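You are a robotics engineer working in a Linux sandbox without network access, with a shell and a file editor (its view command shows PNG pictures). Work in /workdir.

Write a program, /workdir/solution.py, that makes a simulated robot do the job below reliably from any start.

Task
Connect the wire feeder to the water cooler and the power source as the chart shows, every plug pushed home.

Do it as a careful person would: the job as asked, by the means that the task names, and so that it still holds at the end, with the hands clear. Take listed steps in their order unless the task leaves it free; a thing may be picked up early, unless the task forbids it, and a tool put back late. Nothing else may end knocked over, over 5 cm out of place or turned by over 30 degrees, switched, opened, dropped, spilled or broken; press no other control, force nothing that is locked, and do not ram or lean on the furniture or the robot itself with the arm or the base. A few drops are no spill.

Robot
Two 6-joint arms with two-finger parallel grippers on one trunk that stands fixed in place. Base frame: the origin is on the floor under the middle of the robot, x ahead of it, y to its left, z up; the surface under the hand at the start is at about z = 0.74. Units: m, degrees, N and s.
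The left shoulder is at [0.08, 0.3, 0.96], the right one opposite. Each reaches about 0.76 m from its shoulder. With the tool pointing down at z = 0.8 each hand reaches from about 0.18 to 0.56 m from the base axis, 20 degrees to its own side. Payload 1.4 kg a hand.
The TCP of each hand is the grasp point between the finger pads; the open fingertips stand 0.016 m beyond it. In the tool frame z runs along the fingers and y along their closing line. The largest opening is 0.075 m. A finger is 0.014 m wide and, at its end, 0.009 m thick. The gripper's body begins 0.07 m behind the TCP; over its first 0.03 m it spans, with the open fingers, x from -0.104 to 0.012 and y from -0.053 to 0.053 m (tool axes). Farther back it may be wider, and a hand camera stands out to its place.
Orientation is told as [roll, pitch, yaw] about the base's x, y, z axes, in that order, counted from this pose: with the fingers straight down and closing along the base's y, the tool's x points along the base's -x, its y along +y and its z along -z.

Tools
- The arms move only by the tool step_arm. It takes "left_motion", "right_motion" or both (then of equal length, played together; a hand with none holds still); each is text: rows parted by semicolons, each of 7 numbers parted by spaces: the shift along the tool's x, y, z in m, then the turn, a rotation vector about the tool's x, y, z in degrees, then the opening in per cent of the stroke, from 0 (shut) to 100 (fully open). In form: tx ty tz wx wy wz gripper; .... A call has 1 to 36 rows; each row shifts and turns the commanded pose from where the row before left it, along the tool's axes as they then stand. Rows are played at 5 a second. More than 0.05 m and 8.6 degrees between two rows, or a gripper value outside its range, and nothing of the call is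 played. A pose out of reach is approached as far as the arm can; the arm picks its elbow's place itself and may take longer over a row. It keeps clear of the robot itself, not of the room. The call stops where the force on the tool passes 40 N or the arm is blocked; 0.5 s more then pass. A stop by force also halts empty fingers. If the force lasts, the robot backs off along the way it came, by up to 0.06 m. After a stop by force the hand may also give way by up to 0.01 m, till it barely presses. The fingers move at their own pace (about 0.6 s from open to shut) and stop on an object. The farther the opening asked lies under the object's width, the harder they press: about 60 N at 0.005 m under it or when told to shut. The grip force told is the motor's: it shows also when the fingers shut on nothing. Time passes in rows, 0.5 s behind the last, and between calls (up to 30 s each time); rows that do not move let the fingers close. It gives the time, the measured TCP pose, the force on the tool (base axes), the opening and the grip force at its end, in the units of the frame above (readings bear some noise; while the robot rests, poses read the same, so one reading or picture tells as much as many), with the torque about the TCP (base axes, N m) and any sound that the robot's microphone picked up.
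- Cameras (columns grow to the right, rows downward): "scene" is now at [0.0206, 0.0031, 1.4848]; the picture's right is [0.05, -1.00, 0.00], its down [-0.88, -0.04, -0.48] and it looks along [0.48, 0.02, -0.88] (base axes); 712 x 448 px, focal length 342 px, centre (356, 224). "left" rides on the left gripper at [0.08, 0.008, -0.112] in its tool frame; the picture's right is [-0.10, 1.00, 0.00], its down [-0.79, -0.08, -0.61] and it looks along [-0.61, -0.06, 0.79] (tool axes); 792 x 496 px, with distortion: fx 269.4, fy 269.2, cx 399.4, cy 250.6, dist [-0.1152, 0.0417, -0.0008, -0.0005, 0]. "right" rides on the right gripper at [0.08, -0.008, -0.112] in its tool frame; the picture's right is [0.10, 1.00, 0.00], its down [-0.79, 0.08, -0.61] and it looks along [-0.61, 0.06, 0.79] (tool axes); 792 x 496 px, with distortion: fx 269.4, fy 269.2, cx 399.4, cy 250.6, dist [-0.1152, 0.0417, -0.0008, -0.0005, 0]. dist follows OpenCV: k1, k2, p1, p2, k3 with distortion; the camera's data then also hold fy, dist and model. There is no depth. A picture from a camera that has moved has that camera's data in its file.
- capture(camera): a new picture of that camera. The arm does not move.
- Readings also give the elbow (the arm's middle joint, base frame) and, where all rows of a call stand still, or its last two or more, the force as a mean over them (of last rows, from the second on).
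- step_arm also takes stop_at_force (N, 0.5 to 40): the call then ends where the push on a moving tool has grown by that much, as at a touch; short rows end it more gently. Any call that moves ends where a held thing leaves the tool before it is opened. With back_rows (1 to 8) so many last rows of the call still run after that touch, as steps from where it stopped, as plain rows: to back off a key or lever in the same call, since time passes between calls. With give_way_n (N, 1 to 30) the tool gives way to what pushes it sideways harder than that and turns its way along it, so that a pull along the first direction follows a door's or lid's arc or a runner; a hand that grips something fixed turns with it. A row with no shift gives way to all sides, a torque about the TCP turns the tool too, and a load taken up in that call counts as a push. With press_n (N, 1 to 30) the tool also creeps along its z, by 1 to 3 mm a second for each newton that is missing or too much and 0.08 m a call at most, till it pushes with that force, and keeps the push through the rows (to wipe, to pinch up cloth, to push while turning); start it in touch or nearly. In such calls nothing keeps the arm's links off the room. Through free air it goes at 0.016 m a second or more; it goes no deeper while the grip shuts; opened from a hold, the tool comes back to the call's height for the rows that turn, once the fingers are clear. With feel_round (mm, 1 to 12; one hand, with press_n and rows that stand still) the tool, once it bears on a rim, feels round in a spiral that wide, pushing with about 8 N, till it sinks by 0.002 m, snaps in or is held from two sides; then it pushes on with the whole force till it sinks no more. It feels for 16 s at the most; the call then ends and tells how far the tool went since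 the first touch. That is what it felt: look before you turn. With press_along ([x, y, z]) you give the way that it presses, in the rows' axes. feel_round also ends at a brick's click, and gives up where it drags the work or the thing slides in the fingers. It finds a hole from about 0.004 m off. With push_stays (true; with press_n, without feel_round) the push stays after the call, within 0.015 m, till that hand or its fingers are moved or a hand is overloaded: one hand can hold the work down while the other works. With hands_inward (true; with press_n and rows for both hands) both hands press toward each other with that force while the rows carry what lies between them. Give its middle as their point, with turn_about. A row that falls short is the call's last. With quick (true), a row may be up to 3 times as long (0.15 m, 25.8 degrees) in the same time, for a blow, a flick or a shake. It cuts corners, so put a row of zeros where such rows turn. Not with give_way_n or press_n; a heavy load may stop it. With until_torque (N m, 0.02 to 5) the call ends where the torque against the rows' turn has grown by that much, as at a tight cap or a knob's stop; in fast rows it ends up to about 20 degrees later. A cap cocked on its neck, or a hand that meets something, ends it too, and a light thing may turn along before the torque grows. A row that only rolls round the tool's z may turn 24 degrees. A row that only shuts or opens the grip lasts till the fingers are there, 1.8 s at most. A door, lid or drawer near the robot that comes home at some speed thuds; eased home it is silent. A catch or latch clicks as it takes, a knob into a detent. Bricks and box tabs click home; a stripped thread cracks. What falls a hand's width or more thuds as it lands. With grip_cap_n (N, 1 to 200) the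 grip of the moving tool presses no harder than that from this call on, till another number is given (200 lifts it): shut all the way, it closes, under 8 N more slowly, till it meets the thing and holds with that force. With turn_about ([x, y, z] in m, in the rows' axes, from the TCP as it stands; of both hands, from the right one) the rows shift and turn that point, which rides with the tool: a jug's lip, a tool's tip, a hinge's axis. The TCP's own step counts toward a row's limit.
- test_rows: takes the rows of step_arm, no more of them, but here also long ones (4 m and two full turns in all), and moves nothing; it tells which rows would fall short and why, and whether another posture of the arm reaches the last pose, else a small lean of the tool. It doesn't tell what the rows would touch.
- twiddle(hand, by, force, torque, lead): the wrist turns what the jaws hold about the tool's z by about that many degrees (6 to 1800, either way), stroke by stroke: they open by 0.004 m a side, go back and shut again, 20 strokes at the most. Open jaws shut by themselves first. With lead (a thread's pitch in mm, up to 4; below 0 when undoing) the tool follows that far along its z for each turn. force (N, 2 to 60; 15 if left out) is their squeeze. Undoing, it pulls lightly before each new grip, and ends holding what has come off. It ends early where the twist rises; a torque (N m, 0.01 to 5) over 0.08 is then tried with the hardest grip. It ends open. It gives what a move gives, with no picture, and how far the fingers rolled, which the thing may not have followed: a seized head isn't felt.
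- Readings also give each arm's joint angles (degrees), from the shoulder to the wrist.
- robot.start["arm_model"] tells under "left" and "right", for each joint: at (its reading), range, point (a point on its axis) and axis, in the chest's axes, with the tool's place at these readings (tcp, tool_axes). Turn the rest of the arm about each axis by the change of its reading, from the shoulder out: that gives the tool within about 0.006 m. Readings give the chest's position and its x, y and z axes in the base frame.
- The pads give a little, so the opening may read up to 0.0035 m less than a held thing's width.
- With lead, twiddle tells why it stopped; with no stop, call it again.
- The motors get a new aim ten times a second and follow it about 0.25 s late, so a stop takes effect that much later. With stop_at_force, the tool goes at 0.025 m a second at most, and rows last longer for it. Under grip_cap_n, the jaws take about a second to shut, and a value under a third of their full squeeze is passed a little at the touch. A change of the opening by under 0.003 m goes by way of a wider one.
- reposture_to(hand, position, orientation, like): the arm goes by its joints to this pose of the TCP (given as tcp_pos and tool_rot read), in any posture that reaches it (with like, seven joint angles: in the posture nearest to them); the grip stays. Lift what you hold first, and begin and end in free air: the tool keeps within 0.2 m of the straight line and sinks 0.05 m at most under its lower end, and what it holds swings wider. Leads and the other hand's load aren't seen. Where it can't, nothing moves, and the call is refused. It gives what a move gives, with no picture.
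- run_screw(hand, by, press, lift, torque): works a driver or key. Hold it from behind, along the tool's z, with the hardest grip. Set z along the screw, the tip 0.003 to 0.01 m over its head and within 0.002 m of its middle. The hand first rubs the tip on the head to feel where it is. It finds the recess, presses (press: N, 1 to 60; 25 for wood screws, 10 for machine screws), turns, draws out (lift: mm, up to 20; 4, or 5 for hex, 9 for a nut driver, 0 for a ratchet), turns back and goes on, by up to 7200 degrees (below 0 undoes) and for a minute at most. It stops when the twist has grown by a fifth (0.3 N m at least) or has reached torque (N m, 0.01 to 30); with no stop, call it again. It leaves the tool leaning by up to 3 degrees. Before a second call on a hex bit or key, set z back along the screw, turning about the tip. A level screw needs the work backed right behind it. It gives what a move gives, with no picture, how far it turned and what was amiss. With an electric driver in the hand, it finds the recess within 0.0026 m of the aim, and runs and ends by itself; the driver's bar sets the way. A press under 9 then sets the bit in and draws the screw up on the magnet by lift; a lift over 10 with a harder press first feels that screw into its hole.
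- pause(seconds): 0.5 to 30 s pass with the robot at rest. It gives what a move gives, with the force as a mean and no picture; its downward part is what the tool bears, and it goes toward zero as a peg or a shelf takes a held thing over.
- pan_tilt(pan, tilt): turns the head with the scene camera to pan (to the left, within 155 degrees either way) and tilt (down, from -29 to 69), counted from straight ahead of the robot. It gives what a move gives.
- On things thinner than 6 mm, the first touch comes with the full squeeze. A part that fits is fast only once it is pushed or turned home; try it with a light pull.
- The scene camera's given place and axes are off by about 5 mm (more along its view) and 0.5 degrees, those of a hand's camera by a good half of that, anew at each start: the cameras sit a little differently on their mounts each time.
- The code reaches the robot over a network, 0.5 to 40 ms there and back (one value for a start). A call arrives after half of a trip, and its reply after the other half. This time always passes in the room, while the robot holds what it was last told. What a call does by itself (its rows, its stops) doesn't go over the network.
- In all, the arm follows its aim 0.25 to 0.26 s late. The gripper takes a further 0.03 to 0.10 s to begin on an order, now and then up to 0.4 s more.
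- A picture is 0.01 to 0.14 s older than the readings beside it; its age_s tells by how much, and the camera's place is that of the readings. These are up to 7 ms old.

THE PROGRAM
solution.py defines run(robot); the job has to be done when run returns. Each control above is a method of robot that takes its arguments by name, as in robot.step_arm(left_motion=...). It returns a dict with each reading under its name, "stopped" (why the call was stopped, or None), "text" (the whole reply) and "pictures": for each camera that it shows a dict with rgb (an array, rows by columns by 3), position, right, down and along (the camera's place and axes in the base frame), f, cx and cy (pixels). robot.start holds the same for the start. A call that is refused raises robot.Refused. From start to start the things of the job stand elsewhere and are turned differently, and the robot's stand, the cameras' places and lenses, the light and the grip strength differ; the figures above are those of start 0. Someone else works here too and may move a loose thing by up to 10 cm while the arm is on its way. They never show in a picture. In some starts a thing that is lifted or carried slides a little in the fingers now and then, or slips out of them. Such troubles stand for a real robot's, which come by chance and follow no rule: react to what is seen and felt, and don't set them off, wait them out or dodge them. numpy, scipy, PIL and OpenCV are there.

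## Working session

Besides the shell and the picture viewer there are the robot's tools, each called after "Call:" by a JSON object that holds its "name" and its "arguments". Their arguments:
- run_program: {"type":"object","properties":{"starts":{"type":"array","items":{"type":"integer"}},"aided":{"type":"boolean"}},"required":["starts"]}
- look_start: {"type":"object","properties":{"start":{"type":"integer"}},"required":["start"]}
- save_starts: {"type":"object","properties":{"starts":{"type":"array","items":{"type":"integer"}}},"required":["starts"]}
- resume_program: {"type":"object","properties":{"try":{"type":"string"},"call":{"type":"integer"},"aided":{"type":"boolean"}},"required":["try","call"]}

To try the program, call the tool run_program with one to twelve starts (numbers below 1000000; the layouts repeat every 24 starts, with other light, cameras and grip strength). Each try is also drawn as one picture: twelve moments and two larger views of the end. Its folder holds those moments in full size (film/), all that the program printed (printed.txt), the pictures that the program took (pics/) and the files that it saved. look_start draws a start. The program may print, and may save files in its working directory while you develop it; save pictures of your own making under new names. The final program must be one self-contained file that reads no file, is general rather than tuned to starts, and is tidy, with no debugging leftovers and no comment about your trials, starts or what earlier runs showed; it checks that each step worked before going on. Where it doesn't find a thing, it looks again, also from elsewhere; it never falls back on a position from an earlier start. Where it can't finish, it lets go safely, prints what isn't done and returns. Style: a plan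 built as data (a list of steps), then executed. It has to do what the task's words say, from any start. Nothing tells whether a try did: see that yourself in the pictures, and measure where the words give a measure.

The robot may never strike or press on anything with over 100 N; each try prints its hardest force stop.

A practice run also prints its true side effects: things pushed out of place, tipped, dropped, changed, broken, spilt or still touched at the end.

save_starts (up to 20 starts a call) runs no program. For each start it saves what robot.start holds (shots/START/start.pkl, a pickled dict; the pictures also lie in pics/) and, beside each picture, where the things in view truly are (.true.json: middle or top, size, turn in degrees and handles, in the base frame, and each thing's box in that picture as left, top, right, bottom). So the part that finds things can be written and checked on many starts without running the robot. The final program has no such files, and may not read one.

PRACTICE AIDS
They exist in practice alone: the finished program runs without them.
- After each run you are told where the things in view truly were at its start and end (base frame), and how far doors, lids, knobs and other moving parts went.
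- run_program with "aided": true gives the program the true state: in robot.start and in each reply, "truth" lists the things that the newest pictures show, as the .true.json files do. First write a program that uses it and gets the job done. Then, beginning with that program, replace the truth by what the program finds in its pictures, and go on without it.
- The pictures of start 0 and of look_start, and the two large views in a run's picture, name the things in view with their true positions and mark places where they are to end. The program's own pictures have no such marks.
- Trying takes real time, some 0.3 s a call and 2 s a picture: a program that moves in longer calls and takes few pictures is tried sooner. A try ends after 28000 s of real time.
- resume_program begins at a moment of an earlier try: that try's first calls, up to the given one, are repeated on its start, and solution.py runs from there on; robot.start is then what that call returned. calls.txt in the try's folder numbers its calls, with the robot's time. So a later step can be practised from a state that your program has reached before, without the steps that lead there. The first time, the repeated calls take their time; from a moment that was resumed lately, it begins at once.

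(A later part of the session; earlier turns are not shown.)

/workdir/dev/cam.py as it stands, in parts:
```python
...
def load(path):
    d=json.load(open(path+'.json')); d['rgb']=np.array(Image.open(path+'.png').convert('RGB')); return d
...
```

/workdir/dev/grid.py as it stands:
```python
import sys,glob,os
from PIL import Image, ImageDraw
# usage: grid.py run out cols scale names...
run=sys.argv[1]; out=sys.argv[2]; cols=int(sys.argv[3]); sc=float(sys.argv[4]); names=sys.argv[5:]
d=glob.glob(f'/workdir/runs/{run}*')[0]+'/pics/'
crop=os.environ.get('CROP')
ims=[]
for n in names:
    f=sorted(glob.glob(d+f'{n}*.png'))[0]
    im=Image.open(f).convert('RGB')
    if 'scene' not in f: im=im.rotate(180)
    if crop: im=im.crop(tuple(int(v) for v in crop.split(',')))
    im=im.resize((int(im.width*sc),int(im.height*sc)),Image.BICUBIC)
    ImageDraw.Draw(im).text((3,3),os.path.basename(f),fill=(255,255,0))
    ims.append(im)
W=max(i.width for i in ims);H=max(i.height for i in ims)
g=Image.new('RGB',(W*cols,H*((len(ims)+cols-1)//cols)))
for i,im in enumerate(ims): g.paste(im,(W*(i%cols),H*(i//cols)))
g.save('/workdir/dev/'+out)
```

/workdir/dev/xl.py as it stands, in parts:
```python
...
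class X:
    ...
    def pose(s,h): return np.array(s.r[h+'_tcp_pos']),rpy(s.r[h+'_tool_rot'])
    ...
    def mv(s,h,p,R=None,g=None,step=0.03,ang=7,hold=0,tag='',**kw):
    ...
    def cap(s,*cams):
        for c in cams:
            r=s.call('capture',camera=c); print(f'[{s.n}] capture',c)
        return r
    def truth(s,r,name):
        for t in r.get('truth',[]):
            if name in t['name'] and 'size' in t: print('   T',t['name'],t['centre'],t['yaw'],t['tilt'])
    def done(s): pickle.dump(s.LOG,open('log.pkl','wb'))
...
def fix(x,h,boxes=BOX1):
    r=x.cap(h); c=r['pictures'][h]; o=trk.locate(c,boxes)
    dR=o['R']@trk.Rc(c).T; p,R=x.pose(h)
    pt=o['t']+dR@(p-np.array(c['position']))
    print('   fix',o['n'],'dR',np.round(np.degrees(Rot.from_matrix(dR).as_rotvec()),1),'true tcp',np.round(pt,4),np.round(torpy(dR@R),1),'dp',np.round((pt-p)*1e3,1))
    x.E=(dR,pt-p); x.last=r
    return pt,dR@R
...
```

```bash
cd /workdir && d=$(ls -d runs/* | tail -1); cut -c1-210 $d/printed.txt | sed -n '8,200p'; ls $d/pics | grep png | tr '\n' ' '
```

```text
[6]  t=9.8 left p=[0.3556, 0.2581, 0.7552] rot=[5.0, -46.4, 82.9] err=[0.3 2.2 2.4] F=[-1.1, -0.2, 4.8] T=[-0.06, -0.06, -0.04] open=0.0339 gf=0.0 q=[24.0, 40.6, 0.0, 112.5, 50.0, 131.7, 117.9] stop=None
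[7]  t=11.5 left p=[0.3577, 0.2581, 0.755] rot=[4.2, -46.7, 83.3] err=[2.4 2.2 2.2] F=[2.6, -2.0, 3.7] T=[-0.01, 0.05, 0.04] open=0.0158 gf=57.7 q=[24.0, 40.6, 0.0, 112.5, 49.6, 132.2, 118.0] stop=None
[8] capture left
   fix 183 dR [ 0.3 -3.3 -1.7] true tcp [0.3589 0.2465 0.7569] [ -0.6 -47.3  85.2] dp [  1.2 -11.6   1.9]
   T red plug [0.362, 0.274, 0.749] 169.0 90
   T red plug [0.334, -0.221, 0.749] 9.0 90
[9]  t=14.5 left p=[0.3563, 0.2563, 0.8123] rot=[4.9, -46.3, 82.8] err=[ 1.   0.4 -0.5] F=[-0.1, -0.1, -1.6] T=[0.05, -0.03, -0.01] open=0.0158 gf=58.2 q=[24.1, 31.9, 0.0, 110.4, 60.6, 131.6, 117.8] stop=None
[10]  t=16.4 left p=[0.3703, 0.2394, 0.8209] rot=[-0.2, -44.2, 40.4] err=[ 0.3 -0.6  0.9] F=[1.9, -2.0, -0.9] T=[0.08, 0.01, 0.07] open=0.0158 gf=58.2 q=[25.0, 10.3, 0.0, 139.2, 8.2, 129.2, 57.3] stop=None
[11]  t=18.1 left p=[0.3891, 0.2105, 0.8] rot=[-0.4, -44.3, 0.7] err=[-0.9  0.5  0. ] F=[0.1, -1.1, 1.4] T=[0.02, 0.04, 0.08] open=0.0158 gf=57.9 q=[20.1, 12.3, 0.0, 149.3, -24.1, 103.9, 15.1] stop=None
[12] capture left
   fix 276 dR [ 1.5 -3.1 -0.7] true tcp [0.3834 0.2092 0.8115] [  1.8 -47.3  -1.5] dp [-5.7 -1.3 11.5]
   T red plug [0.411, 0.208, 0.802] 78.0 90
   T red plug [0.336, -0.189, 0.749] -165.0 90
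[13]  t=21.2 left p=[0.4188, 0.2128, 0.7916] rot=[-2.3, -43.9, 2.7] err=[-1.9  1.5 -0.9] F=[-1.3, -0.5, 1.0] T=[0.03, -0.01, 0.07] open=0.0158 gf=58.0 q=[17.1, 18.6, 0.0, 143.2, -24.5, 101.3, 14.4] stop=None
[14] capture left
   fix 242 dR [ 1.6 -2.9 -0.1] true tcp [0.413  0.2112 0.803 ] [ -0.2 -46.9   1. ] dp [-5.8 -1.6 11.4]
   T red plug [0.44, 0.211, 0.794] 165.0 90
   T red plug [0.333, -0.182, 0.749] -166.0 90
[15]  t=24.9 right p=[0.3579, -0.1502, 0.889] rot=[0.2, -19.8, 34.6] err=[-2.1 -0.2 -1. ] F=[-3.0, -1.8, -0.5] T=[-0.02, 0.0, -0.01] open=0.075 gf=0.0 q=[26.2, 8.4, 0.0, 116.5, 35.5, 87.0, -7.8] stop=None
[16]  t=27.3 right p=[0.4184, 0.0885, 0.8092] rot=[0.3, -44.7, 69.5] err=[-1.6 -1.5 -0.8] F=[-0.7, -0.2, 1.0] T=[-0.04, 0.03, -0.04] open=0.075 gf=0.0 q=[43.1, 41.4, 0.0, 97.2, -0.1, 71.5, -19.4] stop=None
[17]  t=28.4 left p=[0.436, 0.2108, 0.7942] rot=[-2.4, -44.3, 2.7] err=[ 0.3  0.5 -0.3] F=[-2.2, 1.3, 0.2] T=[0.0, -0.04, 0.07] open=0.0158 gf=57.7 q=[16.5, 20.5, 0.0, 139.4, -23.1, 100.9, 13.9] stop=None
   T red plug [0.457, 0.208, 0.797] -10.0 90
   T red plug [0.331, -0.179, 0.749] -167.0 90
[18]  t=29.5 left p=[0.4345, 0.2127, 0.7931] rot=[-2.3, -44.1, 2.7] err=[-0.2  0.4 -0.4] F=[-0.4, -1.0, 0.2] T=[0.0, -0.01, 0.08] open=0.0158 gf=58.4 q=[16.2, 20.5, 0.0, 139.7, -23.2, 100.8, 13.7] stop=None
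   T red plug [0.456, 0.21, 0.795] 111.0 90
   T red plug [0.331, -0.179, 0.749] -167.0 90
[19] capture left
   fix 151 dR [ 1.7 -3.6 -1.6] true tcp [0.4275 0.2122 0.8033] [  0.  -47.8  -0.6] dp [-7.  -0.5 10.2]
[20] capture right
[21]  t=32.7 left p=[0.436, 0.2127, 0.7928] rot=[-2.3, -44.1, 2.7] err=[-1.2  0.3 -0.5] F=[-0.9, 0.5, 0.2] T=[-0.02, -0.05, 0.06] open=0.0158 gf=58.3 q=[16.1, 20.7, 0.0, 139.4, -23.2, 100.7, 13.6] stop=None
    plug [0.457 0.21  0.795]
[22]  t=33.8 left p=[0.4393, 0.2126, 0.7936] rot=[-2.4, -44.2, 2.7] err=[-0.4  0.2  0.5] F=[-1.4, 0.3, -0.1] T=[-0.02, -0.01, 0.06] open=0.0158 gf=58.1 q=[16.0, 21.1, 0.0, 138.7, -23.1, 100.6, 13.5] stop=None
    plug [0.461 0.21  0.796]
[23]  t=34.9 left p=[0.442, 0.2124, 0.7925] rot=[-2.3, -44.1, 2.7] err=[-0.2 -0.1 -0.5] F=[-0.5, 0.6, 0.5] T=[-0.01, -0.01, 0.08] open=0.0158 gf=57.6 q=[15.9, 21.7, 0.0, 138.0, -22.8, 100.5, 13.4] stop=None
    plug [0.463 0.21  0.795]
[24]  t=36.0 left p=[0.4445, 0.2125, 0.7927] rot=[-2.4, -44.1, 2.6] err=[-0.2 -0.1 -0.1] F=[-4.0, 0.1, 2.7] T=[-0.02, -0.2, 0.08] open=0.0158 gf=57.9 q=[15.7, 22.0, 0.0, 137.4, -22.5, 100.3, 13.3] stop=None
    plug [0.466 0.209 0.795]
[25]  t=37.1 left p=[0.446, 0.2127, 0.7926] rot=[-2.3, -43.9, 2.5] err=[-1.2  0.1 -0.1] F=[-7.4, 0.2, 4.6] T=[0.0, -0.33, 0.07] open=0.0158 gf=57.8 q=[15.6, 22.2, 0.0, 136.9, -22.1, 100.3, 13.2] stop=None
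    plug [0.467 0.209 0.795]
[26]  t=38.2 left p=[0.4484, 0.2125, 0.7929] rot=[-2.3, -43.9, 2.5] err=[-1.3 -0.2  0.4] F=[-6.5, 0.0, 5.1] T=[-0.02, -0.34, 0.1] open=0.0158 gf=58.1 q=[15.5, 22.6, 0.0, 136.2, -21.8, 100.2, 13.1] stop=None
    plug [0.47  0.209 0.795]
[27]  t=39.4 left p=[0.4496, 0.2123, 0.7926] rot=[-2.0, -43.7, 2.3] err=[-2.6 -0.5  0.3] F=[-10.2, 2.0, 9.0] T=[-0.03, -0.51, 0.07] open=0.0158 gf=58.1 q=[15.5, 22.8, 0.0, 135.7, -21.2, 100.3, 13.0] stop=None
    plug [0.471 0.209 0.795]
[28]  t=40.5 left p=[0.4507, 0.2125, 0.7914] rot=[-1.7, -43.0, 2.0] err=[-4.  -0.3 -0.8] F=[-12.5, 1.0, 10.3] T=[-0.06, -0.55, 0.08] open=0.0158 gf=58.0 q=[15.4, 23.2, 0.0, 134.9, -20.2, 100.2, 12.9] stop=None
    plug [0.471 0.209 0.794]
[29]  t=41.5 left p=[0.451, 0.213, 0.7893] rot=[-1.5, -42.6, 1.9] err=[-6.2  0.1 -2.7] F=[-11.2, 0.5, 9.1] T=[0.0, -0.4, 0.06] open=0.0162 gf=58.1 q=[15.4, 23.7, 0.0, 134.3, -19.6, 100.2, 12.8] stop=None
    plug [0.472 0.21  0.793]
[30]  t=42.7 left p=[0.4514, 0.2134, 0.7882] rot=[-1.3, -42.1, 1.8] err=[-8.3  0.4 -3.7] F=[-13.3, 0.5, 10.4] T=[0.02, -0.43, 0.09] open=0.0162 gf=58.3 q=[15.3, 24.0, 0.0, 133.8, -19.0, 100.0, 12.8] stop=None
    plug [0.472 0.21  0.792]
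[31]  t=43.8 left p=[0.4517, 0.2137, 0.7871] rot=[-1.3, -41.6, 1.7] err=[-10.5   0.7  -4.6] F=[-15.3, -0.3, 11.1] T=[-0.04, -0.43, 0.08] open=0.0162 gf=57.7 q=[15.1, 24.4, 0.0, 133.3, -18.4, 99.8, 12.7] stop=No
    plug [0.472 0.21  0.792]
[32]  t=44.9 left p=[0.4526, 0.2137, 0.7854] rot=[-0.9, -40.9, 1.5] err=[-12.1   0.6  -6.1] F=[-16.1, 0.0, 13.8] T=[-0.01, -0.4, 0.11] open=0.0162 gf=58.3 q=[15.1, 24.8, 0.0, 132.5, -17.3, 99.9, 12.7] stop=None
    plug [0.472 0.21  0.791]
[33]  t=46.0 left p=[0.453, 0.214, 0.7848] rot=[-1.0, -40.4, 1.4] err=[-14.2   0.8  -6.6] F=[-18.1, -0.4, 13.8] T=[-0.02, -0.34, 0.13] open=0.0159 gf=58.8 q=[14.9, 25.1, 0.0, 132.0, -16.5, 99.5, 12.5] stop=None
    plug [0.472 0.21  0.791]
[34]  t=47.1 left p=[0.4537, 0.214, 0.7836] rot=[-0.8, -39.9, 1.3] err=[-16.    0.8  -7.6] F=[-19.3, 1.1, 18.9] T=[-0.03, -0.22, 0.13] open=0.0159 gf=58.2 q=[14.9, 25.5, 0.0, 131.4, -15.8, 99.5, 12.5] stop=None
    plug [0.472 0.21  0.79 ]
[35]  t=48.2 left p=[0.4542, 0.2144, 0.7832] rot=[-0.8, -39.4, 1.0] err=[-18.    1.1  -7.9] F=[-22.1, 0.5, 21.2] T=[0.03, -0.47, 0.1] open=0.0159 gf=58.1 q=[14.7, 25.7, 0.0, 130.8, -15.0, 99.1, 12.2] stop=None
    plug [0.472 0.21  0.79 ]
[36]  t=49.3 left p=[0.4543, 0.2147, 0.7824] rot=[-0.7, -39.0, 1.0] err=[-20.4   1.3  -8.5] F=[-23.8, 0.9, 23.3] T=[0.0, -0.44, 0.09] open=0.0159 gf=58.0 q=[14.6, 25.9, 0.0, 130.3, -14.3, 99.0, 12.2] stop=None
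    plug [0.472 0.21  0.79 ]
[37] capture left
   fix 152 dR [ 1.7 -3.  -0.8] true tcp [0.4475 0.2125 0.7943] [  1.6 -42.   -1.3] dp [-6.8 -2.2 11.9]
   T red plug [0.472, 0.21, 0.79] -38.0 103
   T red plug [0.325, -0.175, 0.749] -169.0 90
[38] capture right
000_left.png 000_right.png 000_scene.png 003_left.png 006_left.png 009_left.png 014_left.png 017_left.png 023_left.png 024_right.png 045_left.png 046_right.png 
```

```bash
cd /workdir && CROP=250,180,470,350 python3 dev/grid.py 008 g.png 2 3.5 024 046 023 045 && cat > dev/kin.py <<'EOF'
import numpy as np
from scipy.spatial.transform import Rotation as Rot
class Kin:
    def __init__(s,m):
        i=[0,1,3,4,5,6]
        s.q0=np.array(m['at'])[i]; s.P=np.array(m['point'])[i]+[0,0,0.96]; s.A=np.array(m['axis'])[i]
        s.A/=np.linalg.norm(s.A,axis=1)[:,None]
        s.p=np.array(m['tcp'])+[0,0,0.96]; u,_,v=np.linalg.svd(np.array(m['tool_axes']).T); s.R=u@v
    def fk(s,q):
        R=np.eye(3);t=np.zeros(3);P=[];A=[]
        for k in range(6):
            P.append(R@s.P[k]+t);A.append(R@s.A[k])
            Rk=Rot.from_rotvec(s.A[k]*np.radians(q[k]-s.q0[k])).as_matrix()
            t=t+R@(s.P[k]-Rk@s.P[k]);R=R@Rk
        p=R@s.p+t;P=np.array(P);A=np.array(A)
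        return p,R@s.R,np.vstack([np.cross(A,p-P).T,A.T]),P,A
    def ik(s,p,R,q):
        q=np.array(q,float)
        for _ in range(30):
            a,B,J=s.fk(q)[:3]; e=np.r_[p-a,Rot.from_matrix(R@B.T).as_rotvec()]
            q+=np.degrees(np.linalg.solve(J,e))
        return q
def q6(r,h): return np.array(r[h+'_joint angles'])[[0,1,3,4,5,6]]
EOF
cd dev && cat > t2.py <<'EOF'
import pickle
from kin import *; from xl import *
st=pickle.load(open('../shots/1/start.pkl','rb')); K=Kin(st['arm_model']['left'])
L=pickle.load(open('../runs/008_start1/log.pkl','rb'))
p,R=np.array(st['left_tcp_pos']),rpy(st['left_tool_rot'])
for n,name,kw,r in L:
    if name=='step_arm' and 'left_motion' in kw:
        for row in kw['left_motion'].split(';'):
            v=np.array(row.split(),float); p=p+R@v[:3]; R=R@Rot.from_rotvec(np.radians(v[3:6])).as_matrix()
        q=q6(r,'left'); a,B,J=K.fk(q)[:3]
        dq=np.degrees(np.linalg.solve(J,np.r_[np.array(r['left_tcp_pos'])-p,Rot.from_matrix(rpy(r['left_tool_rot'])@R.T).as_rotvec()]))
        tau=J.T@np.r_[r['left_contact_force'],r['left_ft_torque']]
        print(n,'fkerr',np.round((a-r['left_tcp_pos'])*1e3,1),'dq',np.round(dq,1),'tau',np.round(tau,2))
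EOF
python3 t2.py
```

```text
1 fkerr [ 0.1  0.  -0. ] dq [ 0.1 -0.2  0.4 -0.3  0.1  0. ] tau [-0.14 -0.18 -0.1   0.03  0.1  -0.03]
2 fkerr [-0.4 -0.2 -0.5] dq [ 0.2 -0.3  0.5 -0.4  0.1 -0. ] tau [-0.4   0.37  1.13  0.72  0.01 -0.12]
4 fkerr [ 0.2  0.2 -0.2] dq [-0.1 -0.2  0.3 -0.3 -0.1 -0.2] tau [-0.44  0.33  0.98  0.6   0.04 -0.11]
6 fkerr [-0.1 -0.4 -0.2] dq [-0.4 -0.6  0.3 -0.   0.1 -0.5] tau [ 0.15 -1.17 -0.16  0.45  0.22 -0.04]
7 fkerr [-0.   0.1  0.1] dq [-0.4 -0.5  0.3 -0.5  0.5 -0.4] tau [ 0.45 -1.61 -1.61 -0.39  0.23  0.1 ]
9 fkerr [0.1 0.1 0.2] dq [-0.2 -0.   0.1 -0.5 -0.  -0.5] tau [ 0.04  0.43  0.22 -0.11 -0.08  0.01]
10 fkerr [ 0.3  0.1 -0.2] dq [ 0.2 -0.  -0.2  0.3  0.3  0.5] tau [ 0.44 -0.06 -0.77 -0.46 -0.2   0.12]
11 fkerr [ 0.2 -0.3  0.1] dq [ 0.  -0.1  0.5 -0.6  0.2  0.4] tau [ 0.27 -0.48 -0.52 -0.23 -0.09  0.09]
13 fkerr [-0.1 -0.3 -0.1] dq [-0.2 -0.1  0.6 -0.4  0.   0.3] tau [ 0.22 -0.16  0.19  0.09 -0.04  0.05]
17 fkerr [-0.3 -0.1 -0.1] dq [-0.1  0.1  0.4 -0.9  0.1  0.3] tau [-0.36  0.3   0.93  0.44  0.2  -0.01]
18 fkerr [-0.1  0.3 -0.2] dq [-0.   0.   0.3 -0.5  0.2  0.4] tau [ 0.33 -0.06 -0.02 -0.01 -0.12  0.1 ]
21 fkerr [0.  0.3 0.2] dq [ 0.1 -0.1  0.5 -0.6  0.2  0.4] tau [-0.17  0.04  0.31  0.12  0.09  0.03]
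22 fkerr [ 0.2 -0.1 -0.1] dq [ 0.  -0.2  0.4 -0.5  0.1  0.3] tau [-0.05  0.26  0.6   0.29  0.03  0.04]
23 fkerr [-0.2 -0.1 -0.2] dq [ 0.1  0.1  0.2 -0.5  0.2  0.4] tau [-0.27 -0.09  0.12  0.05  0.14  0.04]
24 fkerr [-0.3  0.  -0.3] dq [-0.  -0.   0.3 -0.5  0.   0.3] tau [ 0.23 -0.56  0.66  0.24  0.01  0.07]
25 fkerr [-0.1  0.2  0. ] dq [ 0.  -0.2  0.3 -0.1  0.   0.3] tau [ 0.5  -0.84  1.37  0.54 -0.02  0.04]
26 fkerr [ 0.3  0.1 -0.3] dq [ 0.1 -0.3  0.3 -0.   0.   0.3] tau [ 0.47 -1.21  0.83  0.27 -0.01  0.08]
27 fkerr [-0.   0.4 -0.2] dq [ 0.2 -0.4  0.4  0.3  0.3  0.4] tau [ 0.04 -2.17  1.27  0.45  0.27 -0.02]
28 fkerr [-0.1  0.4 -0.1] dq [ 0.3 -0.3  0.   1.3  0.2  0.3] tau [ 0.62 -2.38  1.68  0.67  0.04  0.05]
29 fkerr [ 0.2 -0.2  0.2] dq [ 0.3 -0.2  0.2  1.4  0.3  0.3] tau [ 0.72 -1.98  1.62  0.73 -0.01  0.02]
30 fkerr [ 0.4 -0.6  0.3] dq [ 0.3 -0.3  0.3  2.   0.3  0.4] tau [ 0.87 -2.15  2.09  0.99 -0.03  0.03]
31 fkerr [ 0.5 -0.1 -0.2] dq [ 0.3 -0.4  0.4  2.4  0.1  0.4] tau [ 1.36 -2.11  2.63  1.28 -0.26  0.1 ]
32 fkerr [0.2 0.1 0.3] dq [ 0.5 -0.1  0.   3.3  0.3  0.5] tau [ 1.28 -2.95  2.31  1.22 -0.16  0.09]
33 fkerr [-0.4  0.2 -0.5] dq [ 0.4 -0.3  0.1  3.8  0.   0.4] tau [ 1.58 -2.54  3.16  1.72 -0.31  0.13]
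34 fkerr [-0.6  0.1 -0.6] dq [ 0.5 -0.2  0.   4.4  0.1  0.5] tau [ 1.1  -4.09  2.57  1.61 -0.06  0.07]
35 fkerr [-0.3 -0.  -0.4] dq [ 0.4 -0.4  0.1  4.9 -0.2  0.3] tau [ 1.6  -4.75  2.79  1.71 -0.16  0.04]
36 fkerr [ 0.  -0.  -0.1] dq [ 0.4 -0.5  0.3  5.3 -0.2  0.4] tau [ 1.59 -5.22  2.99  1.92 -0.16  0.03]
```

View /workdir/dev/g.png

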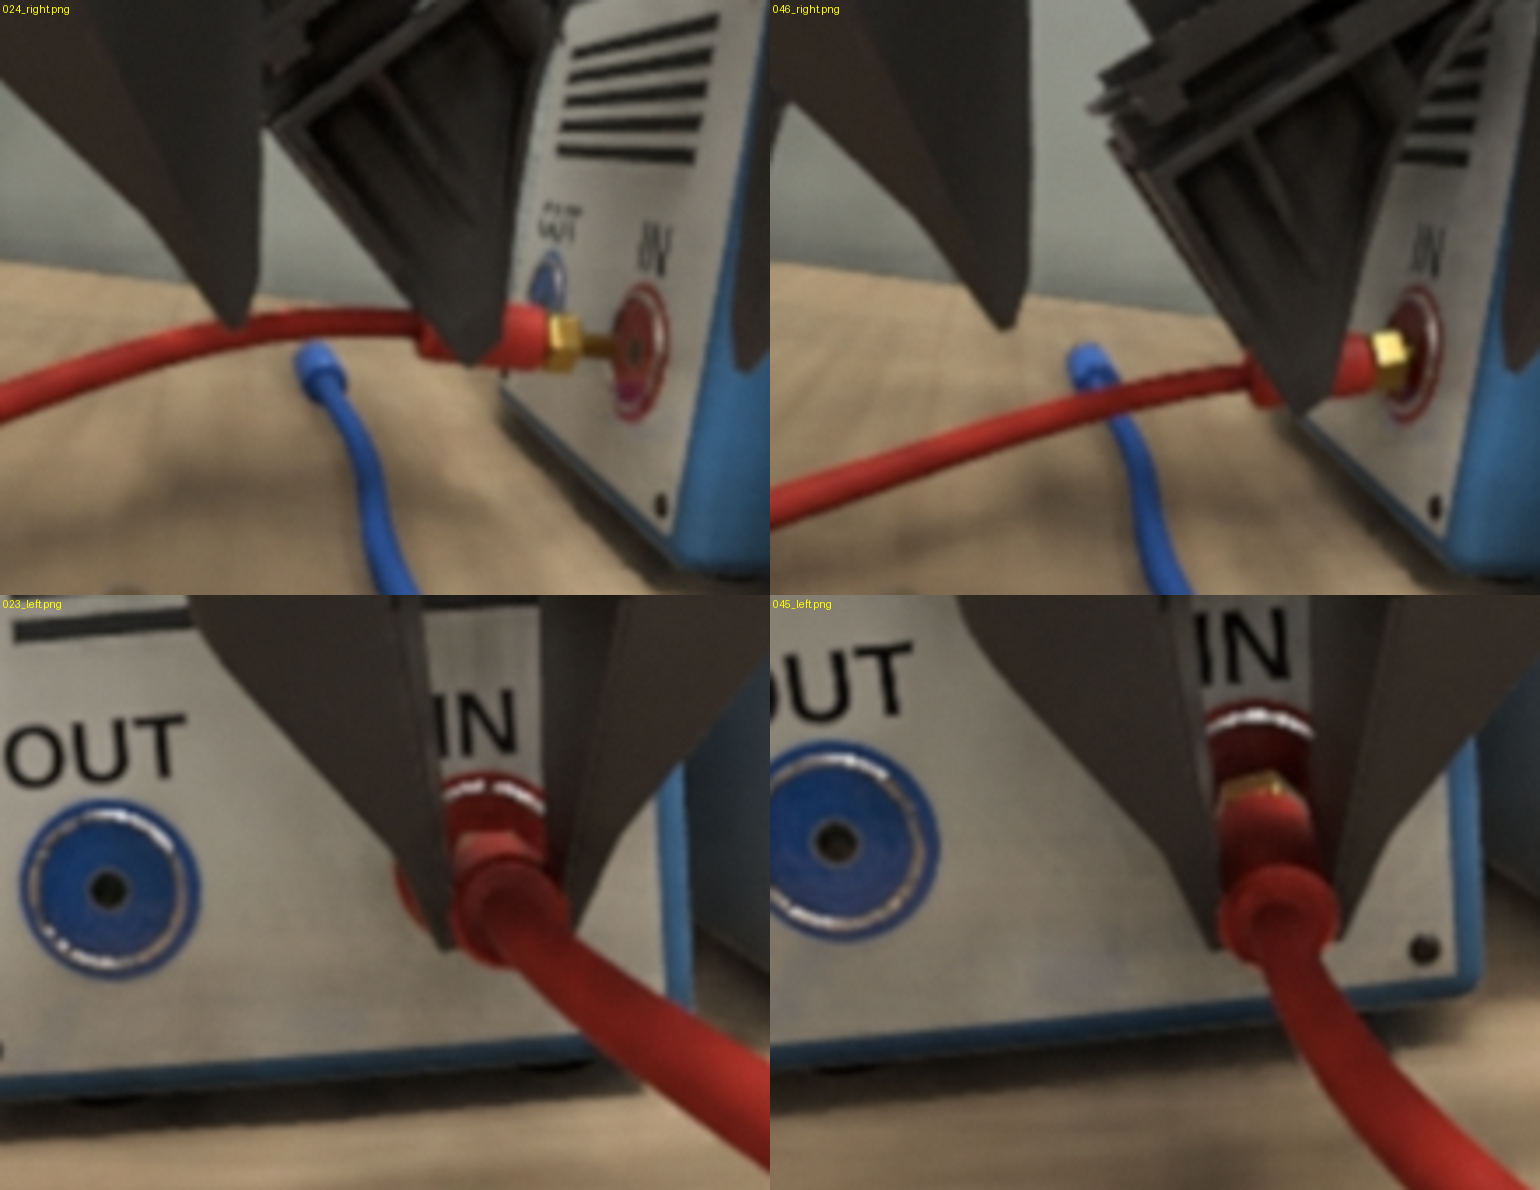

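```bash
cd /workdir && cat > solution.py <<'EOF'
import sys; sys.path.insert(0,'/workdir/dev')
from xl import *
def plug(r): 
    t=[t for t in r['truth'] if t['name']=='red plug'][0]; return t['centre'],t['tilt']
def run(robot):
    x=X(robot); h='left'; x.g[h]=0
    p0,R0_=x.pose(h); p0=p0+[0,0,0.001]
    d=np.array([1,0.02,-0.055]); d/=np.linalg.norm(d)
    s=0.004
    for i in range(22):
        p,R=x.pose(h); pc,Rc=x.cmd[h]
        s=min(s+0.002,(p-p0)@d+0.003) if i else s
        e=p0+d*s-p; w=Rot.from_matrix(R0_@R.T).as_rotvec()
        x.mv(h,pc+e*0.8,Rot.from_rotvec(w*0.8).as_matrix()@Rc,hold=1); print('    plug',plug(x.r),round(s,4))
        if x.r['stopped'] or x.r['left_contact_force'][0]<-28 or 'click' in x.r['text']: break
    fix(x,h); x.truth(x.last,'red')
    x.cap('right')
    x.done()
EOF
```

```text
(no output)
```

Call:
{"name": "resume_program", "arguments": {"try": "008_start1", "call": 20, "aided": true}}

```text
start 1: the program ran to its end; ended at 53 s after 24 calls; force stops 0; side effects: hook red lead a is still touched; picture: runs/009_start1/film.png
truly, at the start (base frame, m): blue hose middle [0.431, 0.104, 0.746]; blue plug middle [0.42, 0.352, 0.749], turned -179.0 degrees; blue plug middle [0.441, -0.144, 0.749], turned 178.0 degrees; red hose middle [0.346, 0.027, 0.746]; red plug middle [0.358, 0.274, 0.749], turned 175.0 degrees; red plug middle [0.334, -0.221, 0.749], turned 176.0 degrees; green hose middle [0.359, -0.133, 0.746]; green plug middle [0.366, 0.115, 0.749], turned 8.0 degrees; green plug middle [0.351, -0.382, 0.749], turned 178.0 degrees; grey lead middle [0.301, -0.054, 0.746]; grey plug middle [0.305, 0.197, 0.752], turned 180.0 degrees; grey plug middle [0.301, -0.305, 0.752], turned 0.0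 degrees; black lead middle [0.235, 0.0, 0.748]; black plug middle [0.241, 0.26, 0.753], turned -2.0 degrees; black plug middle [0.229, -0.261, 0.753], turned 179.0 degrees; water cooler middle [0.61, 0.25, 0.861], turned -90.0 degrees
truly, at the end (base frame, m): blue hose middle [0.431, 0.104, 0.746]; blue plug middle [0.42, 0.352, 0.749], turned -179.0 degrees; blue plug middle [0.441, -0.144, 0.749], turned 178.0 degrees; red hose middle [0.334, 0.059, 0.759]; red plug middle [0.473, 0.21, 0.793], turned -22.0 degrees; red plug middle [0.326, -0.175, 0.749], turned -169.0 degrees; green hose middle [0.359, -0.133, 0.746]; green plug middle [0.366, 0.115, 0.749], turned 176.0 degrees; grey lead middle [0.298, -0.053, 0.746]; grey plug middle [0.303, 0.197, 0.752], turned 179.0 degrees; grey plug middle [0.299, -0.305, 0.752], turned 0.0 degrees; black lead middle [0.235, 0.0, 0.748]; black plug middle [0.241, 0.26, 0.753], turned -2.0 degrees; black plug middle [0.229, -0.261, 0.753], turned 179.0 degrees; water cooler middle [0.61, 0.25, 0.861], turned -90.0 degrees; wire feeder middle [0.641, -0.011, 0.861], turned -89.0 degrees
 left p=[0.4521, 0.2129, 0.791] rot=[-2.0, -43.2, 2.4] err=[-16.3  -0.8 -10.3] F=[-13.0, 0.3, 7.1] T=[-0.04, -0.34, 0.02] open=0.016 gf=58.6 q=[15.3, 23.5, 0.0, 134.7, -20.4, 100.0, 13.0] stop=None
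    plug ([0.472, 0.21, 0.794], 93) 0.0205
[15]  t=45.2 left p=[0.4522, 0.213, 0.7909] rot=[-2.0, -43.4, 2.4] err=[-18.7  -0.8 -12. ] F=[-12.2, 0.4, 6.7] T=[-0.01, -0.27, 0.03] open=0.016 gf=57.7 q=[15.3, 23.5, 0.0, 134.9, -20.8, 100.2, 13.0] stop=None
    plug ([0.472, 0.21, 0.793], 93) 0.0207
[16]  t=46.1 left p=[0.4524, 0.2132, 0.7906] rot=[-2.2, -43.1, 2.5] err=[-21.   -0.6 -13.9] F=[-14.6, -1.1, 7.1] T=[-0.07, -0.46, 0.07] open=0.016 gf=58.2 q=[15.1, 23.6, 0.0, 134.6, -20.5, 99.8, 13.0] stop=None
    plug ([0.472, 0.21, 0.793], 94) 0.0209
[17]  t=47.0 left p=[0.4526, 0.2133, 0.7904] rot=[-2.2, -43.1, 2.5] err=[-23.3  -0.4 -16. ] F=[-15.3, -0.3, 8.9] T=[-0.01, -0.36, 0.02] open=0.016 gf=57.7 q=[15.1, 23.7, 0.0, 134.6, -20.5, 99.8, 12.9] stop=None
    plug ([0.472, 0.21, 0.793], 94) 0.0211
[18]  t=47.9 left p=[0.4531, 0.2134, 0.7902] rot=[-2.0, -43.2, 2.4] err=[-25.3  -0.1 -18.2] F=[-17.1, 0.1, 9.1] T=[-0.06, -0.4, 0.04] open=0.016 gf=58.0 q=[15.1, 23.8, 0.0, 134.5, -20.5, 99.9, 12.9] stop=None
    plug ([0.472, 0.21, 0.793], 94) 0.0213
[19]  t=48.8 left p=[0.4534, 0.2136, 0.7903] rot=[-2.2, -43.1, 2.5] err=[-27.5   0.4 -20.3] F=[-17.4, 0.1, 9.2] T=[-0.02, -0.38, 0.06] open=0.016 gf=57.8 q=[15.0, 23.8, 0.0, 134.4, -20.4, 99.7, 12.9] stop=None
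    plug ([0.472, 0.21, 0.793], 94) 0.0218
[20]  t=49.7 left p=[0.4535, 0.2134, 0.7904] rot=[-2.3, -43.2, 2.6] err=[-30.    0.7 -22.2] F=[-16.8, -0.6, 8.4] T=[-0.01, -0.33, 0.02] open=0.016 gf=57.9 q=[15.0, 23.8, 0.0, 134.5, -20.6, 99.7, 13.0] stop=None
    plug ([0.472, 0.21, 0.793], 95) 0.0221
[21]  t=50.6 left p=[0.454, 0.2132, 0.7905] rot=[-1.9, -43.2, 2.3] err=[-32.    0.7 -24.1] F=[-16.0, 0.0, 7.4] T=[-0.05, -0.12, -0.02] open=0.016 gf=58.0 q=[15.2, 23.8, 0.0, 134.3, -20.4, 100.1, 12.9] stop=None
    plug ([0.473, 0.21, 0.793], 95) 0.0222
[22]  t=51.5 left p=[0.4545, 0.2133, 0.7908] rot=[-1.9, -43.2, 2.4] err=[-34.    1.  -25.7] F=[-16.7, -0.2, 6.1] T=[-0.02, -0.1, 0.04] open=0.016 gf=58.0 q=[15.2, 23.8, 0.0, 134.1, -20.2, 100.1, 12.9] stop=None
    plug ([0.473, 0.21, 0.793], 95) 0.0227
[23] capture left
   fix 166 dR [ 1.8 -2.8 -1.1] true tcp [0.445  0.2114 0.8002] [  0.6 -46.   -0.5] dp [-9.5 -1.9  9.4]
   T red plug [0.473, 0.21, 0.793] -22.0 95
   T red plug [0.326, -0.175, 0.749] -169.0 90
[24] capture right
```

```bash
cd /workdir && d=$(ls -d runs/* | tail -1); cut -c1-150 $d/printed.txt | head -24; ls $d/pics | grep png | tr '\n' ' '
```

```text
[1]  t=32.5 left p=[0.4374, 0.2128, 0.7943] rot=[-2.4, -44.2, 2.7] err=[-0.3  0.1  0.6] F=[-1.6, 0.3, 0.1] T=[-0.03, -0.01, 0.07] open=0.016 gf=57.6 q
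    plug ([0.459, 0.21, 0.796], 90) 0.004
[2]  t=33.5 left p=[0.4403, 0.2125, 0.7932] rot=[-2.4, -44.2, 2.7] err=[ 0.2 -0.1 -0.1] F=[-1.5, 0.0, 0.8] T=[0.0, -0.02, 0.08] open=0.016 gf=58.0 q=[
    plug ([0.462, 0.21, 0.795], 90) 0.0059
[3]  t=34.4 left p=[0.4415, 0.2119, 0.7941] rot=[-1.8, -43.8, 2.4] err=[-0.2 -0.9  0.4] F=[-0.8, -0.8, -0.3] T=[0.01, -0.06, 0.03] open=0.016 gf=57.6 
    plug ([0.463, 0.21, 0.796], 90) 0.0079
[4]  t=35.2 left p=[0.4434, 0.213, 0.7934] rot=[-2.8, -43.5, 2.8] err=[-0.6 -0.5  0.2] F=[-2.2, 0.2, 1.7] T=[0.01, -0.05, 0.04] open=0.016 gf=58.1 q=[
    plug ([0.465, 0.21, 0.795], 89) 0.0099
[5]  t=36.2 left p=[0.4452, 0.2124, 0.7925] rot=[-2.6, -43.8, 2.7] err=[-1.2 -1.  -0.8] F=[-5.5, 0.9, 4.9] T=[-0.04, -0.17, 0.09] open=0.016 gf=58.4 q
    plug ([0.466, 0.209, 0.795], 90) 0.0119
[6]  t=37.1 left p=[0.446, 0.2125, 0.7933] rot=[-1.6, -43.6, 2.3] err=[-2.8 -1.3 -0.7] F=[-6.9, 0.7, 3.6] T=[-0.04, -0.28, 0.05] open=0.016 gf=57.8 q=
    plug ([0.467, 0.209, 0.795], 90) 0.0138
[7]  t=38.0 left p=[0.4481, 0.2129, 0.7932] rot=[-2.2, -43.7, 2.6] err=[-3.1 -1.2 -0.8] F=[-5.5, -0.7, 3.5] T=[-0.01, -0.12, 0.04] open=0.016 gf=58.5 
    plug ([0.469, 0.209, 0.795], 90) 0.0145
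[8]  t=38.9 left p=[0.4493, 0.2129, 0.7924] rot=[-2.4, -44.1, 2.8] err=[-4.3 -1.2 -1.6] F=[-7.5, -1.4, 7.4] T=[0.02, -0.3, 0.05] open=0.016 gf=57.9 q=
    plug ([0.47, 0.209, 0.795], 90) 0.0165
[9]  t=39.8 left p=[0.4504, 0.2131, 0.7924] rot=[-2.3, -44.0, 2.7] err=[-5.6 -1.1 -2.1] F=[-11.6, -0.3, 8.6] T=[-0.01, -0.52, 0.04] open=0.016 gf=58.5
    plug ([0.471, 0.209, 0.795], 90) 0.0179
[10]  t=40.7 left p=[0.4509, 0.2132, 0.792] rot=[-2.2, -43.2, 2.4] err=[-7.5 -0.9 -3.1] F=[-13.0, 0.7, 8.2] T=[0.03, -0.5, 0.08] open=0.0153 gf=57.8 q
    plug ([0.471, 0.21, 0.795], 91) 0.019
[11]  t=41.6 left p=[0.4513, 0.213, 0.7911] rot=[-2.2, -43.1, 2.4] err=[-9.6 -0.9 -4.8] F=[-11.7, 0.2, 11.0] T=[0.02, -0.49, 0.05] open=0.016 gf=57.8 
    plug ([0.472, 0.209, 0.794], 92) 0.0195
[12]  t=42.5 left p=[0.4517, 0.2131, 0.7905] rot=[-2.1, -43.1, 2.4] err=[-11.7  -0.8  -6.9] F=[-12.6, 0.3, 10.1] T=[-0.03, -0.42, 0.1] open=0.016 gf=5
    plug ([0.472, 0.21, 0.794], 93) 0.0199
025_right.png 052_left.png 053_right.png 
```

```bash
cd /workdir && sed -i 's/p0=p0+\[0,0,0.001\]/p0=p0+[0,0,0.004]/' solution.py && sed -i 's/ q={r\[h+._joint angles.\]} / /' dev/xl.py
```

```text
(no output)
```

Call:
{"name": "resume_program", "arguments": {"try": "008_start1", "call": 20, "aided": true}}

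```text
start 1: the program ran to its end; ended at 53 s after 24 calls; force stops 0; side effects: hook red lead a is still touched; picture: runs/010_start1/film.png
truly, at the start (base frame, m): blue hose middle [0.431, 0.104, 0.746]; blue plug middle [0.42, 0.352, 0.749], turned -179.0 degrees; blue plug middle [0.441, -0.144, 0.749], turned 178.0 degrees; red hose middle [0.346, 0.027, 0.746]; red plug middle [0.358, 0.274, 0.749], turned 175.0 degrees; red plug middle [0.334, -0.221, 0.749], turned 176.0 degrees; green hose middle [0.359, -0.133, 0.746]; green plug middle [0.366, 0.115, 0.749], turned 8.0 degrees; green plug middle [0.351, -0.382, 0.749], turned 178.0 degrees; grey lead middle [0.301, -0.054, 0.746]; grey plug middle [0.305, 0.197, 0.752], turned 180.0 degrees; grey plug middle [0.301, -0.305, 0.752], turned 0.0 degrees; black lead middle [0.235, 0.0, 0.748]; black plug middle [0.241, 0.26, 0.753], turned -2.0 degrees; black plug middle [0.229, -0.261, 0.753], turned 179.0 degrees; water cooler middle [0.61, 0.25, 0.861], turned -90.0 degrees
truly, at the end (base frame, m): blue hose middle [0.431, 0.104, 0.746]; blue plug middle [0.42, 0.352, 0.749], turned -179.0 degrees; blue plug middle [0.441, -0.144, 0.749], turned 178.0 degrees; red hose middle [0.335, 0.06, 0.762]; red plug middle [0.476, 0.21, 0.795], turned 163.0 degrees; red plug middle [0.324, -0.174, 0.749], turned -170.0 degrees; green hose middle [0.359, -0.133, 0.746]; green plug middle [0.366, 0.115, 0.749], turned 176.0 degrees; grey lead middle [0.298, -0.053, 0.746]; grey plug middle [0.303, 0.197, 0.752], turned 179.0 degrees; grey plug middle [0.299, -0.305, 0.752], turned 2.0 degrees; black lead middle [0.235, 0.0, 0.748]; black plug middle [0.241, 0.26, 0.753],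 turned -2.0 degrees; black plug middle [0.229, -0.261, 0.753], turned 179.0 degrees; water cooler middle [0.61, 0.25, 0.861], turned -90.0 degrees; wire feeder middle [0.641, -0.011, 0.861], turned -89.0 degrees
72, 0.2127, 0.795] rot=[-2.3, -43.3, 2.6] err=[-16.6  -1.  -12.7] F=[-4.1, -0.2, -0.6] T=[0.01, 0.1, 0.0] open=0.0156 gf=58.2 stop=None
    plug ([0.467, 0.209, 0.796], 89) 0.0145
[13]  t=43.4 left p=[0.4487, 0.2128, 0.7946] rot=[-2.0, -43.6, 2.6] err=[-17.6  -1.  -14. ] F=[-5.4, -0.7, 0.9] T=[-0.04, 0.22, -0.02] open=0.0156 gf=57.6 stop=None
    plug ([0.469, 0.209, 0.795], 89) 0.0158
[14]  t=44.3 left p=[0.4499, 0.2129, 0.7949] rot=[-2.3, -43.5, 2.8] err=[-18.9  -0.9 -15. ] F=[-4.6, -1.4, 1.2] T=[0.02, 0.05, 0.01] open=0.0156 gf=58.1 stop=None
    plug ([0.47, 0.209, 0.795], 89) 0.0173
[15]  t=45.2 left p=[0.4504, 0.2132, 0.7947] rot=[-2.5, -43.7, 2.5] err=[-20.8  -0.6 -16.1] F=[-5.9, -0.6, 1.5] T=[0.02, 0.02, 0.03] open=0.0156 gf=57.8 stop=None
    plug ([0.47, 0.21, 0.795], 89) 0.0185
[16]  t=46.1 left p=[0.4513, 0.2129, 0.7949] rot=[-2.1, -43.5, 2.3] err=[-22.4  -0.7 -17. ] F=[-10.6, -0.4, 2.9] T=[-0.1, -0.2, 0.02] open=0.0156 gf=58.4 stop=None
    plug ([0.471, 0.21, 0.795], 89) 0.019
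[17]  t=47.0 left p=[0.4521, 0.2131, 0.7947] rot=[-2.0, -43.4, 2.4] err=[-24.   -0.5 -18.1] F=[-10.4, 0.0, 3.3] T=[-0.04, -0.17, -0.03] open=0.0156 gf=57.7 stop=None
    plug ([0.471, 0.21, 0.795], 89) 0.0199
[18]  t=47.9 left p=[0.453, 0.2129, 0.7949] rot=[-1.9, -43.3, 2.3] err=[-25.6  -0.5 -18.9] F=[-12.6, -0.7, 5.1] T=[0.0, -0.25, 0.0] open=0.0156 gf=58.0 stop=None
    plug ([0.472, 0.21, 0.795], 89) 0.0207
[19]  t=48.8 left p=[0.4543, 0.2131, 0.7948] rot=[-2.3, -43.5, 2.7] err=[-26.7  -0.3 -19.8] F=[-12.9, -0.5, 3.2] T=[0.01, -0.11, 0.03] open=0.0156 gf=57.6 stop=None
    plug ([0.473, 0.21, 0.795], 89) 0.0216
[20]  t=49.7 left p=[0.4565, 0.213, 0.7944] rot=[-2.2, -43.8, 2.7] err=[-27.   -0.3 -21.1] F=[-12.2, -0.8, 3.7] T=[-0.04, -0.1, 0.02] open=0.0156 gf=58.0 stop=None
     | heard: snap
    plug ([0.475, 0.21, 0.795], 89) 0.0229
[21]  t=50.6 left p=[0.4571, 0.2131, 0.7944] rot=[-2.1, -43.6, 2.6] err=[-28.7  -0.2 -22.1] F=[-17.5, 0.1, 7.3] T=[-0.03, -0.43, 0.01] open=0.0156 gf=58.1 stop=None
    plug ([0.476, 0.21, 0.795], 89) 0.0249
[22]  t=51.5 left p=[0.4572, 0.2134, 0.7942] rot=[-2.1, -43.5, 2.6] err=[-31.1   0.2 -23.4] F=[-17.6, -1.7, 10.0] T=[0.0, -0.41, 0.0] open=0.0156 gf=57.8 stop=None
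    plug ([0.476, 0.21, 0.795], 89) 0.0257
[23] capture left
   fix 168 dR [ 1.9 -3.  -1. ] true tcp [0.4486 0.2111 0.804 ] [  0.5 -46.5  -0.2] dp [-8.6 -2.3  9.8]
   T red plug [0.476, 0.21, 0.795] 164.0 89
   T red plug [0.324, -0.174, 0.749] -170.0 90
[24] capture right
```

```bash
cd /workdir && d=$(ls -d runs/* | tail -1); cut -c1-130 $d/printed.txt | head -24; ls $d/pics | grep png | tr '\n' ' '
```

```text
[1]  t=32.5 left p=[0.4371, 0.213, 0.7952] rot=[-2.3, -44.0, 2.7] err=[-0.6  0.4 -0.9] F=[-0.4, -0.1, -1.4] T=[0.03, -0.04, 0.1] o
    plug ([0.458, 0.21, 0.797], 90) 0.004
[2]  t=33.4 left p=[0.4404, 0.2116, 0.7973] rot=[-2.4, -44.2, 2.6] err=[ 0.2 -0.7 -0.1] F=[-1.6, 1.3, 1.9] T=[0.02, -0.04, 0.01] o
    plug ([0.462, 0.21, 0.8], 90) 0.0057
[3]  t=34.4 left p=[0.4407, 0.2121, 0.7961] rot=[-1.8, -43.6, 2.3] err=[-0.9 -1.  -0.8] F=[-1.7, 0.4, -0.1] T=[-0.01, -0.04, 0.05]
    plug ([0.462, 0.21, 0.798], 89) 0.0077
[4]  t=35.2 left p=[0.4415, 0.2131, 0.7953] rot=[-2.0, -43.4, 2.6] err=[-2.5 -0.5 -2. ] F=[-2.6, -1.1, -0.5] T=[0.01, -0.08, 0.0] 
    plug ([0.463, 0.21, 0.797], 89) 0.0092
[5]  t=36.2 left p=[0.4421, 0.2133, 0.7953] rot=[-2.8, -43.2, 2.8] err=[-4.4  0.1 -3. ] F=[-4.0, 0.0, -0.6] T=[0.01, -0.03, 0.03] 
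    plug ([0.463, 0.21, 0.797], 89) 0.0101
[6]  t=37.1 left p=[0.443, 0.2124, 0.795] rot=[-2.4, -43.4, 2.3] err=[-6.  -0.4 -4.3] F=[-3.1, 0.2, -1.1] T=[-0.03, 0.02, 0.05] op
    plug ([0.464, 0.21, 0.796], 89) 0.0107
[7]  t=38.0 left p=[0.4435, 0.212, 0.7946] rot=[-2.2, -43.4, 2.5] err=[-7.9 -1.  -5.8] F=[0.3, -1.2, -2.4] T=[0.0, 0.11, 0.03] ope
    plug ([0.464, 0.209, 0.796], 89) 0.0116
[8]  t=38.9 left p=[0.4437, 0.2123, 0.7947] rot=[-2.0, -43.4, 2.4] err=[-10.2  -1.3  -7.2] F=[-0.8, -0.2, -2.6] T=[0.06, 0.21, 0.0
    plug ([0.464, 0.209, 0.796], 89) 0.0121
[9]  t=39.8 left p=[0.4449, 0.2126, 0.7945] rot=[-2.3, -43.3, 2.6] err=[-11.5  -1.4  -8.8] F=[-4.3, 0.0, -1.2] T=[-0.06, 0.02, 0.0
    plug ([0.465, 0.209, 0.796], 89) 0.0123
[10]  t=40.7 left p=[0.4455, 0.213, 0.7943] rot=[-2.1, -43.6, 2.3] err=[-13.4  -1.1 -10.5] F=[-5.8, 0.4, -0.6] T=[-0.05, 0.01, 0.0
    plug ([0.466, 0.21, 0.795], 89) 0.0135
[11]  t=41.6 left p=[0.4459, 0.2131, 0.7947] rot=[-2.3, -43.5, 2.6] err=[-15.4  -0.9 -11.7] F=[-4.3, -2.6, -2.1] T=[-0.03, 0.01, 0
    plug ([0.466, 0.21, 0.795], 89) 0.0141
[12]  t=42.5 left p=[0.4472, 0.2127, 0.795] rot=[-2.3, -43.3, 2.6] err=[-16.6  -1.  -12.7] F=[-4.1, -0.2, -0.6] T=[0.01, 0.1, 0.0]
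    plug ([0.467, 0.209, 0.796], 89) 0.0145
026_right.png 053_left.png 054_right.png 
```

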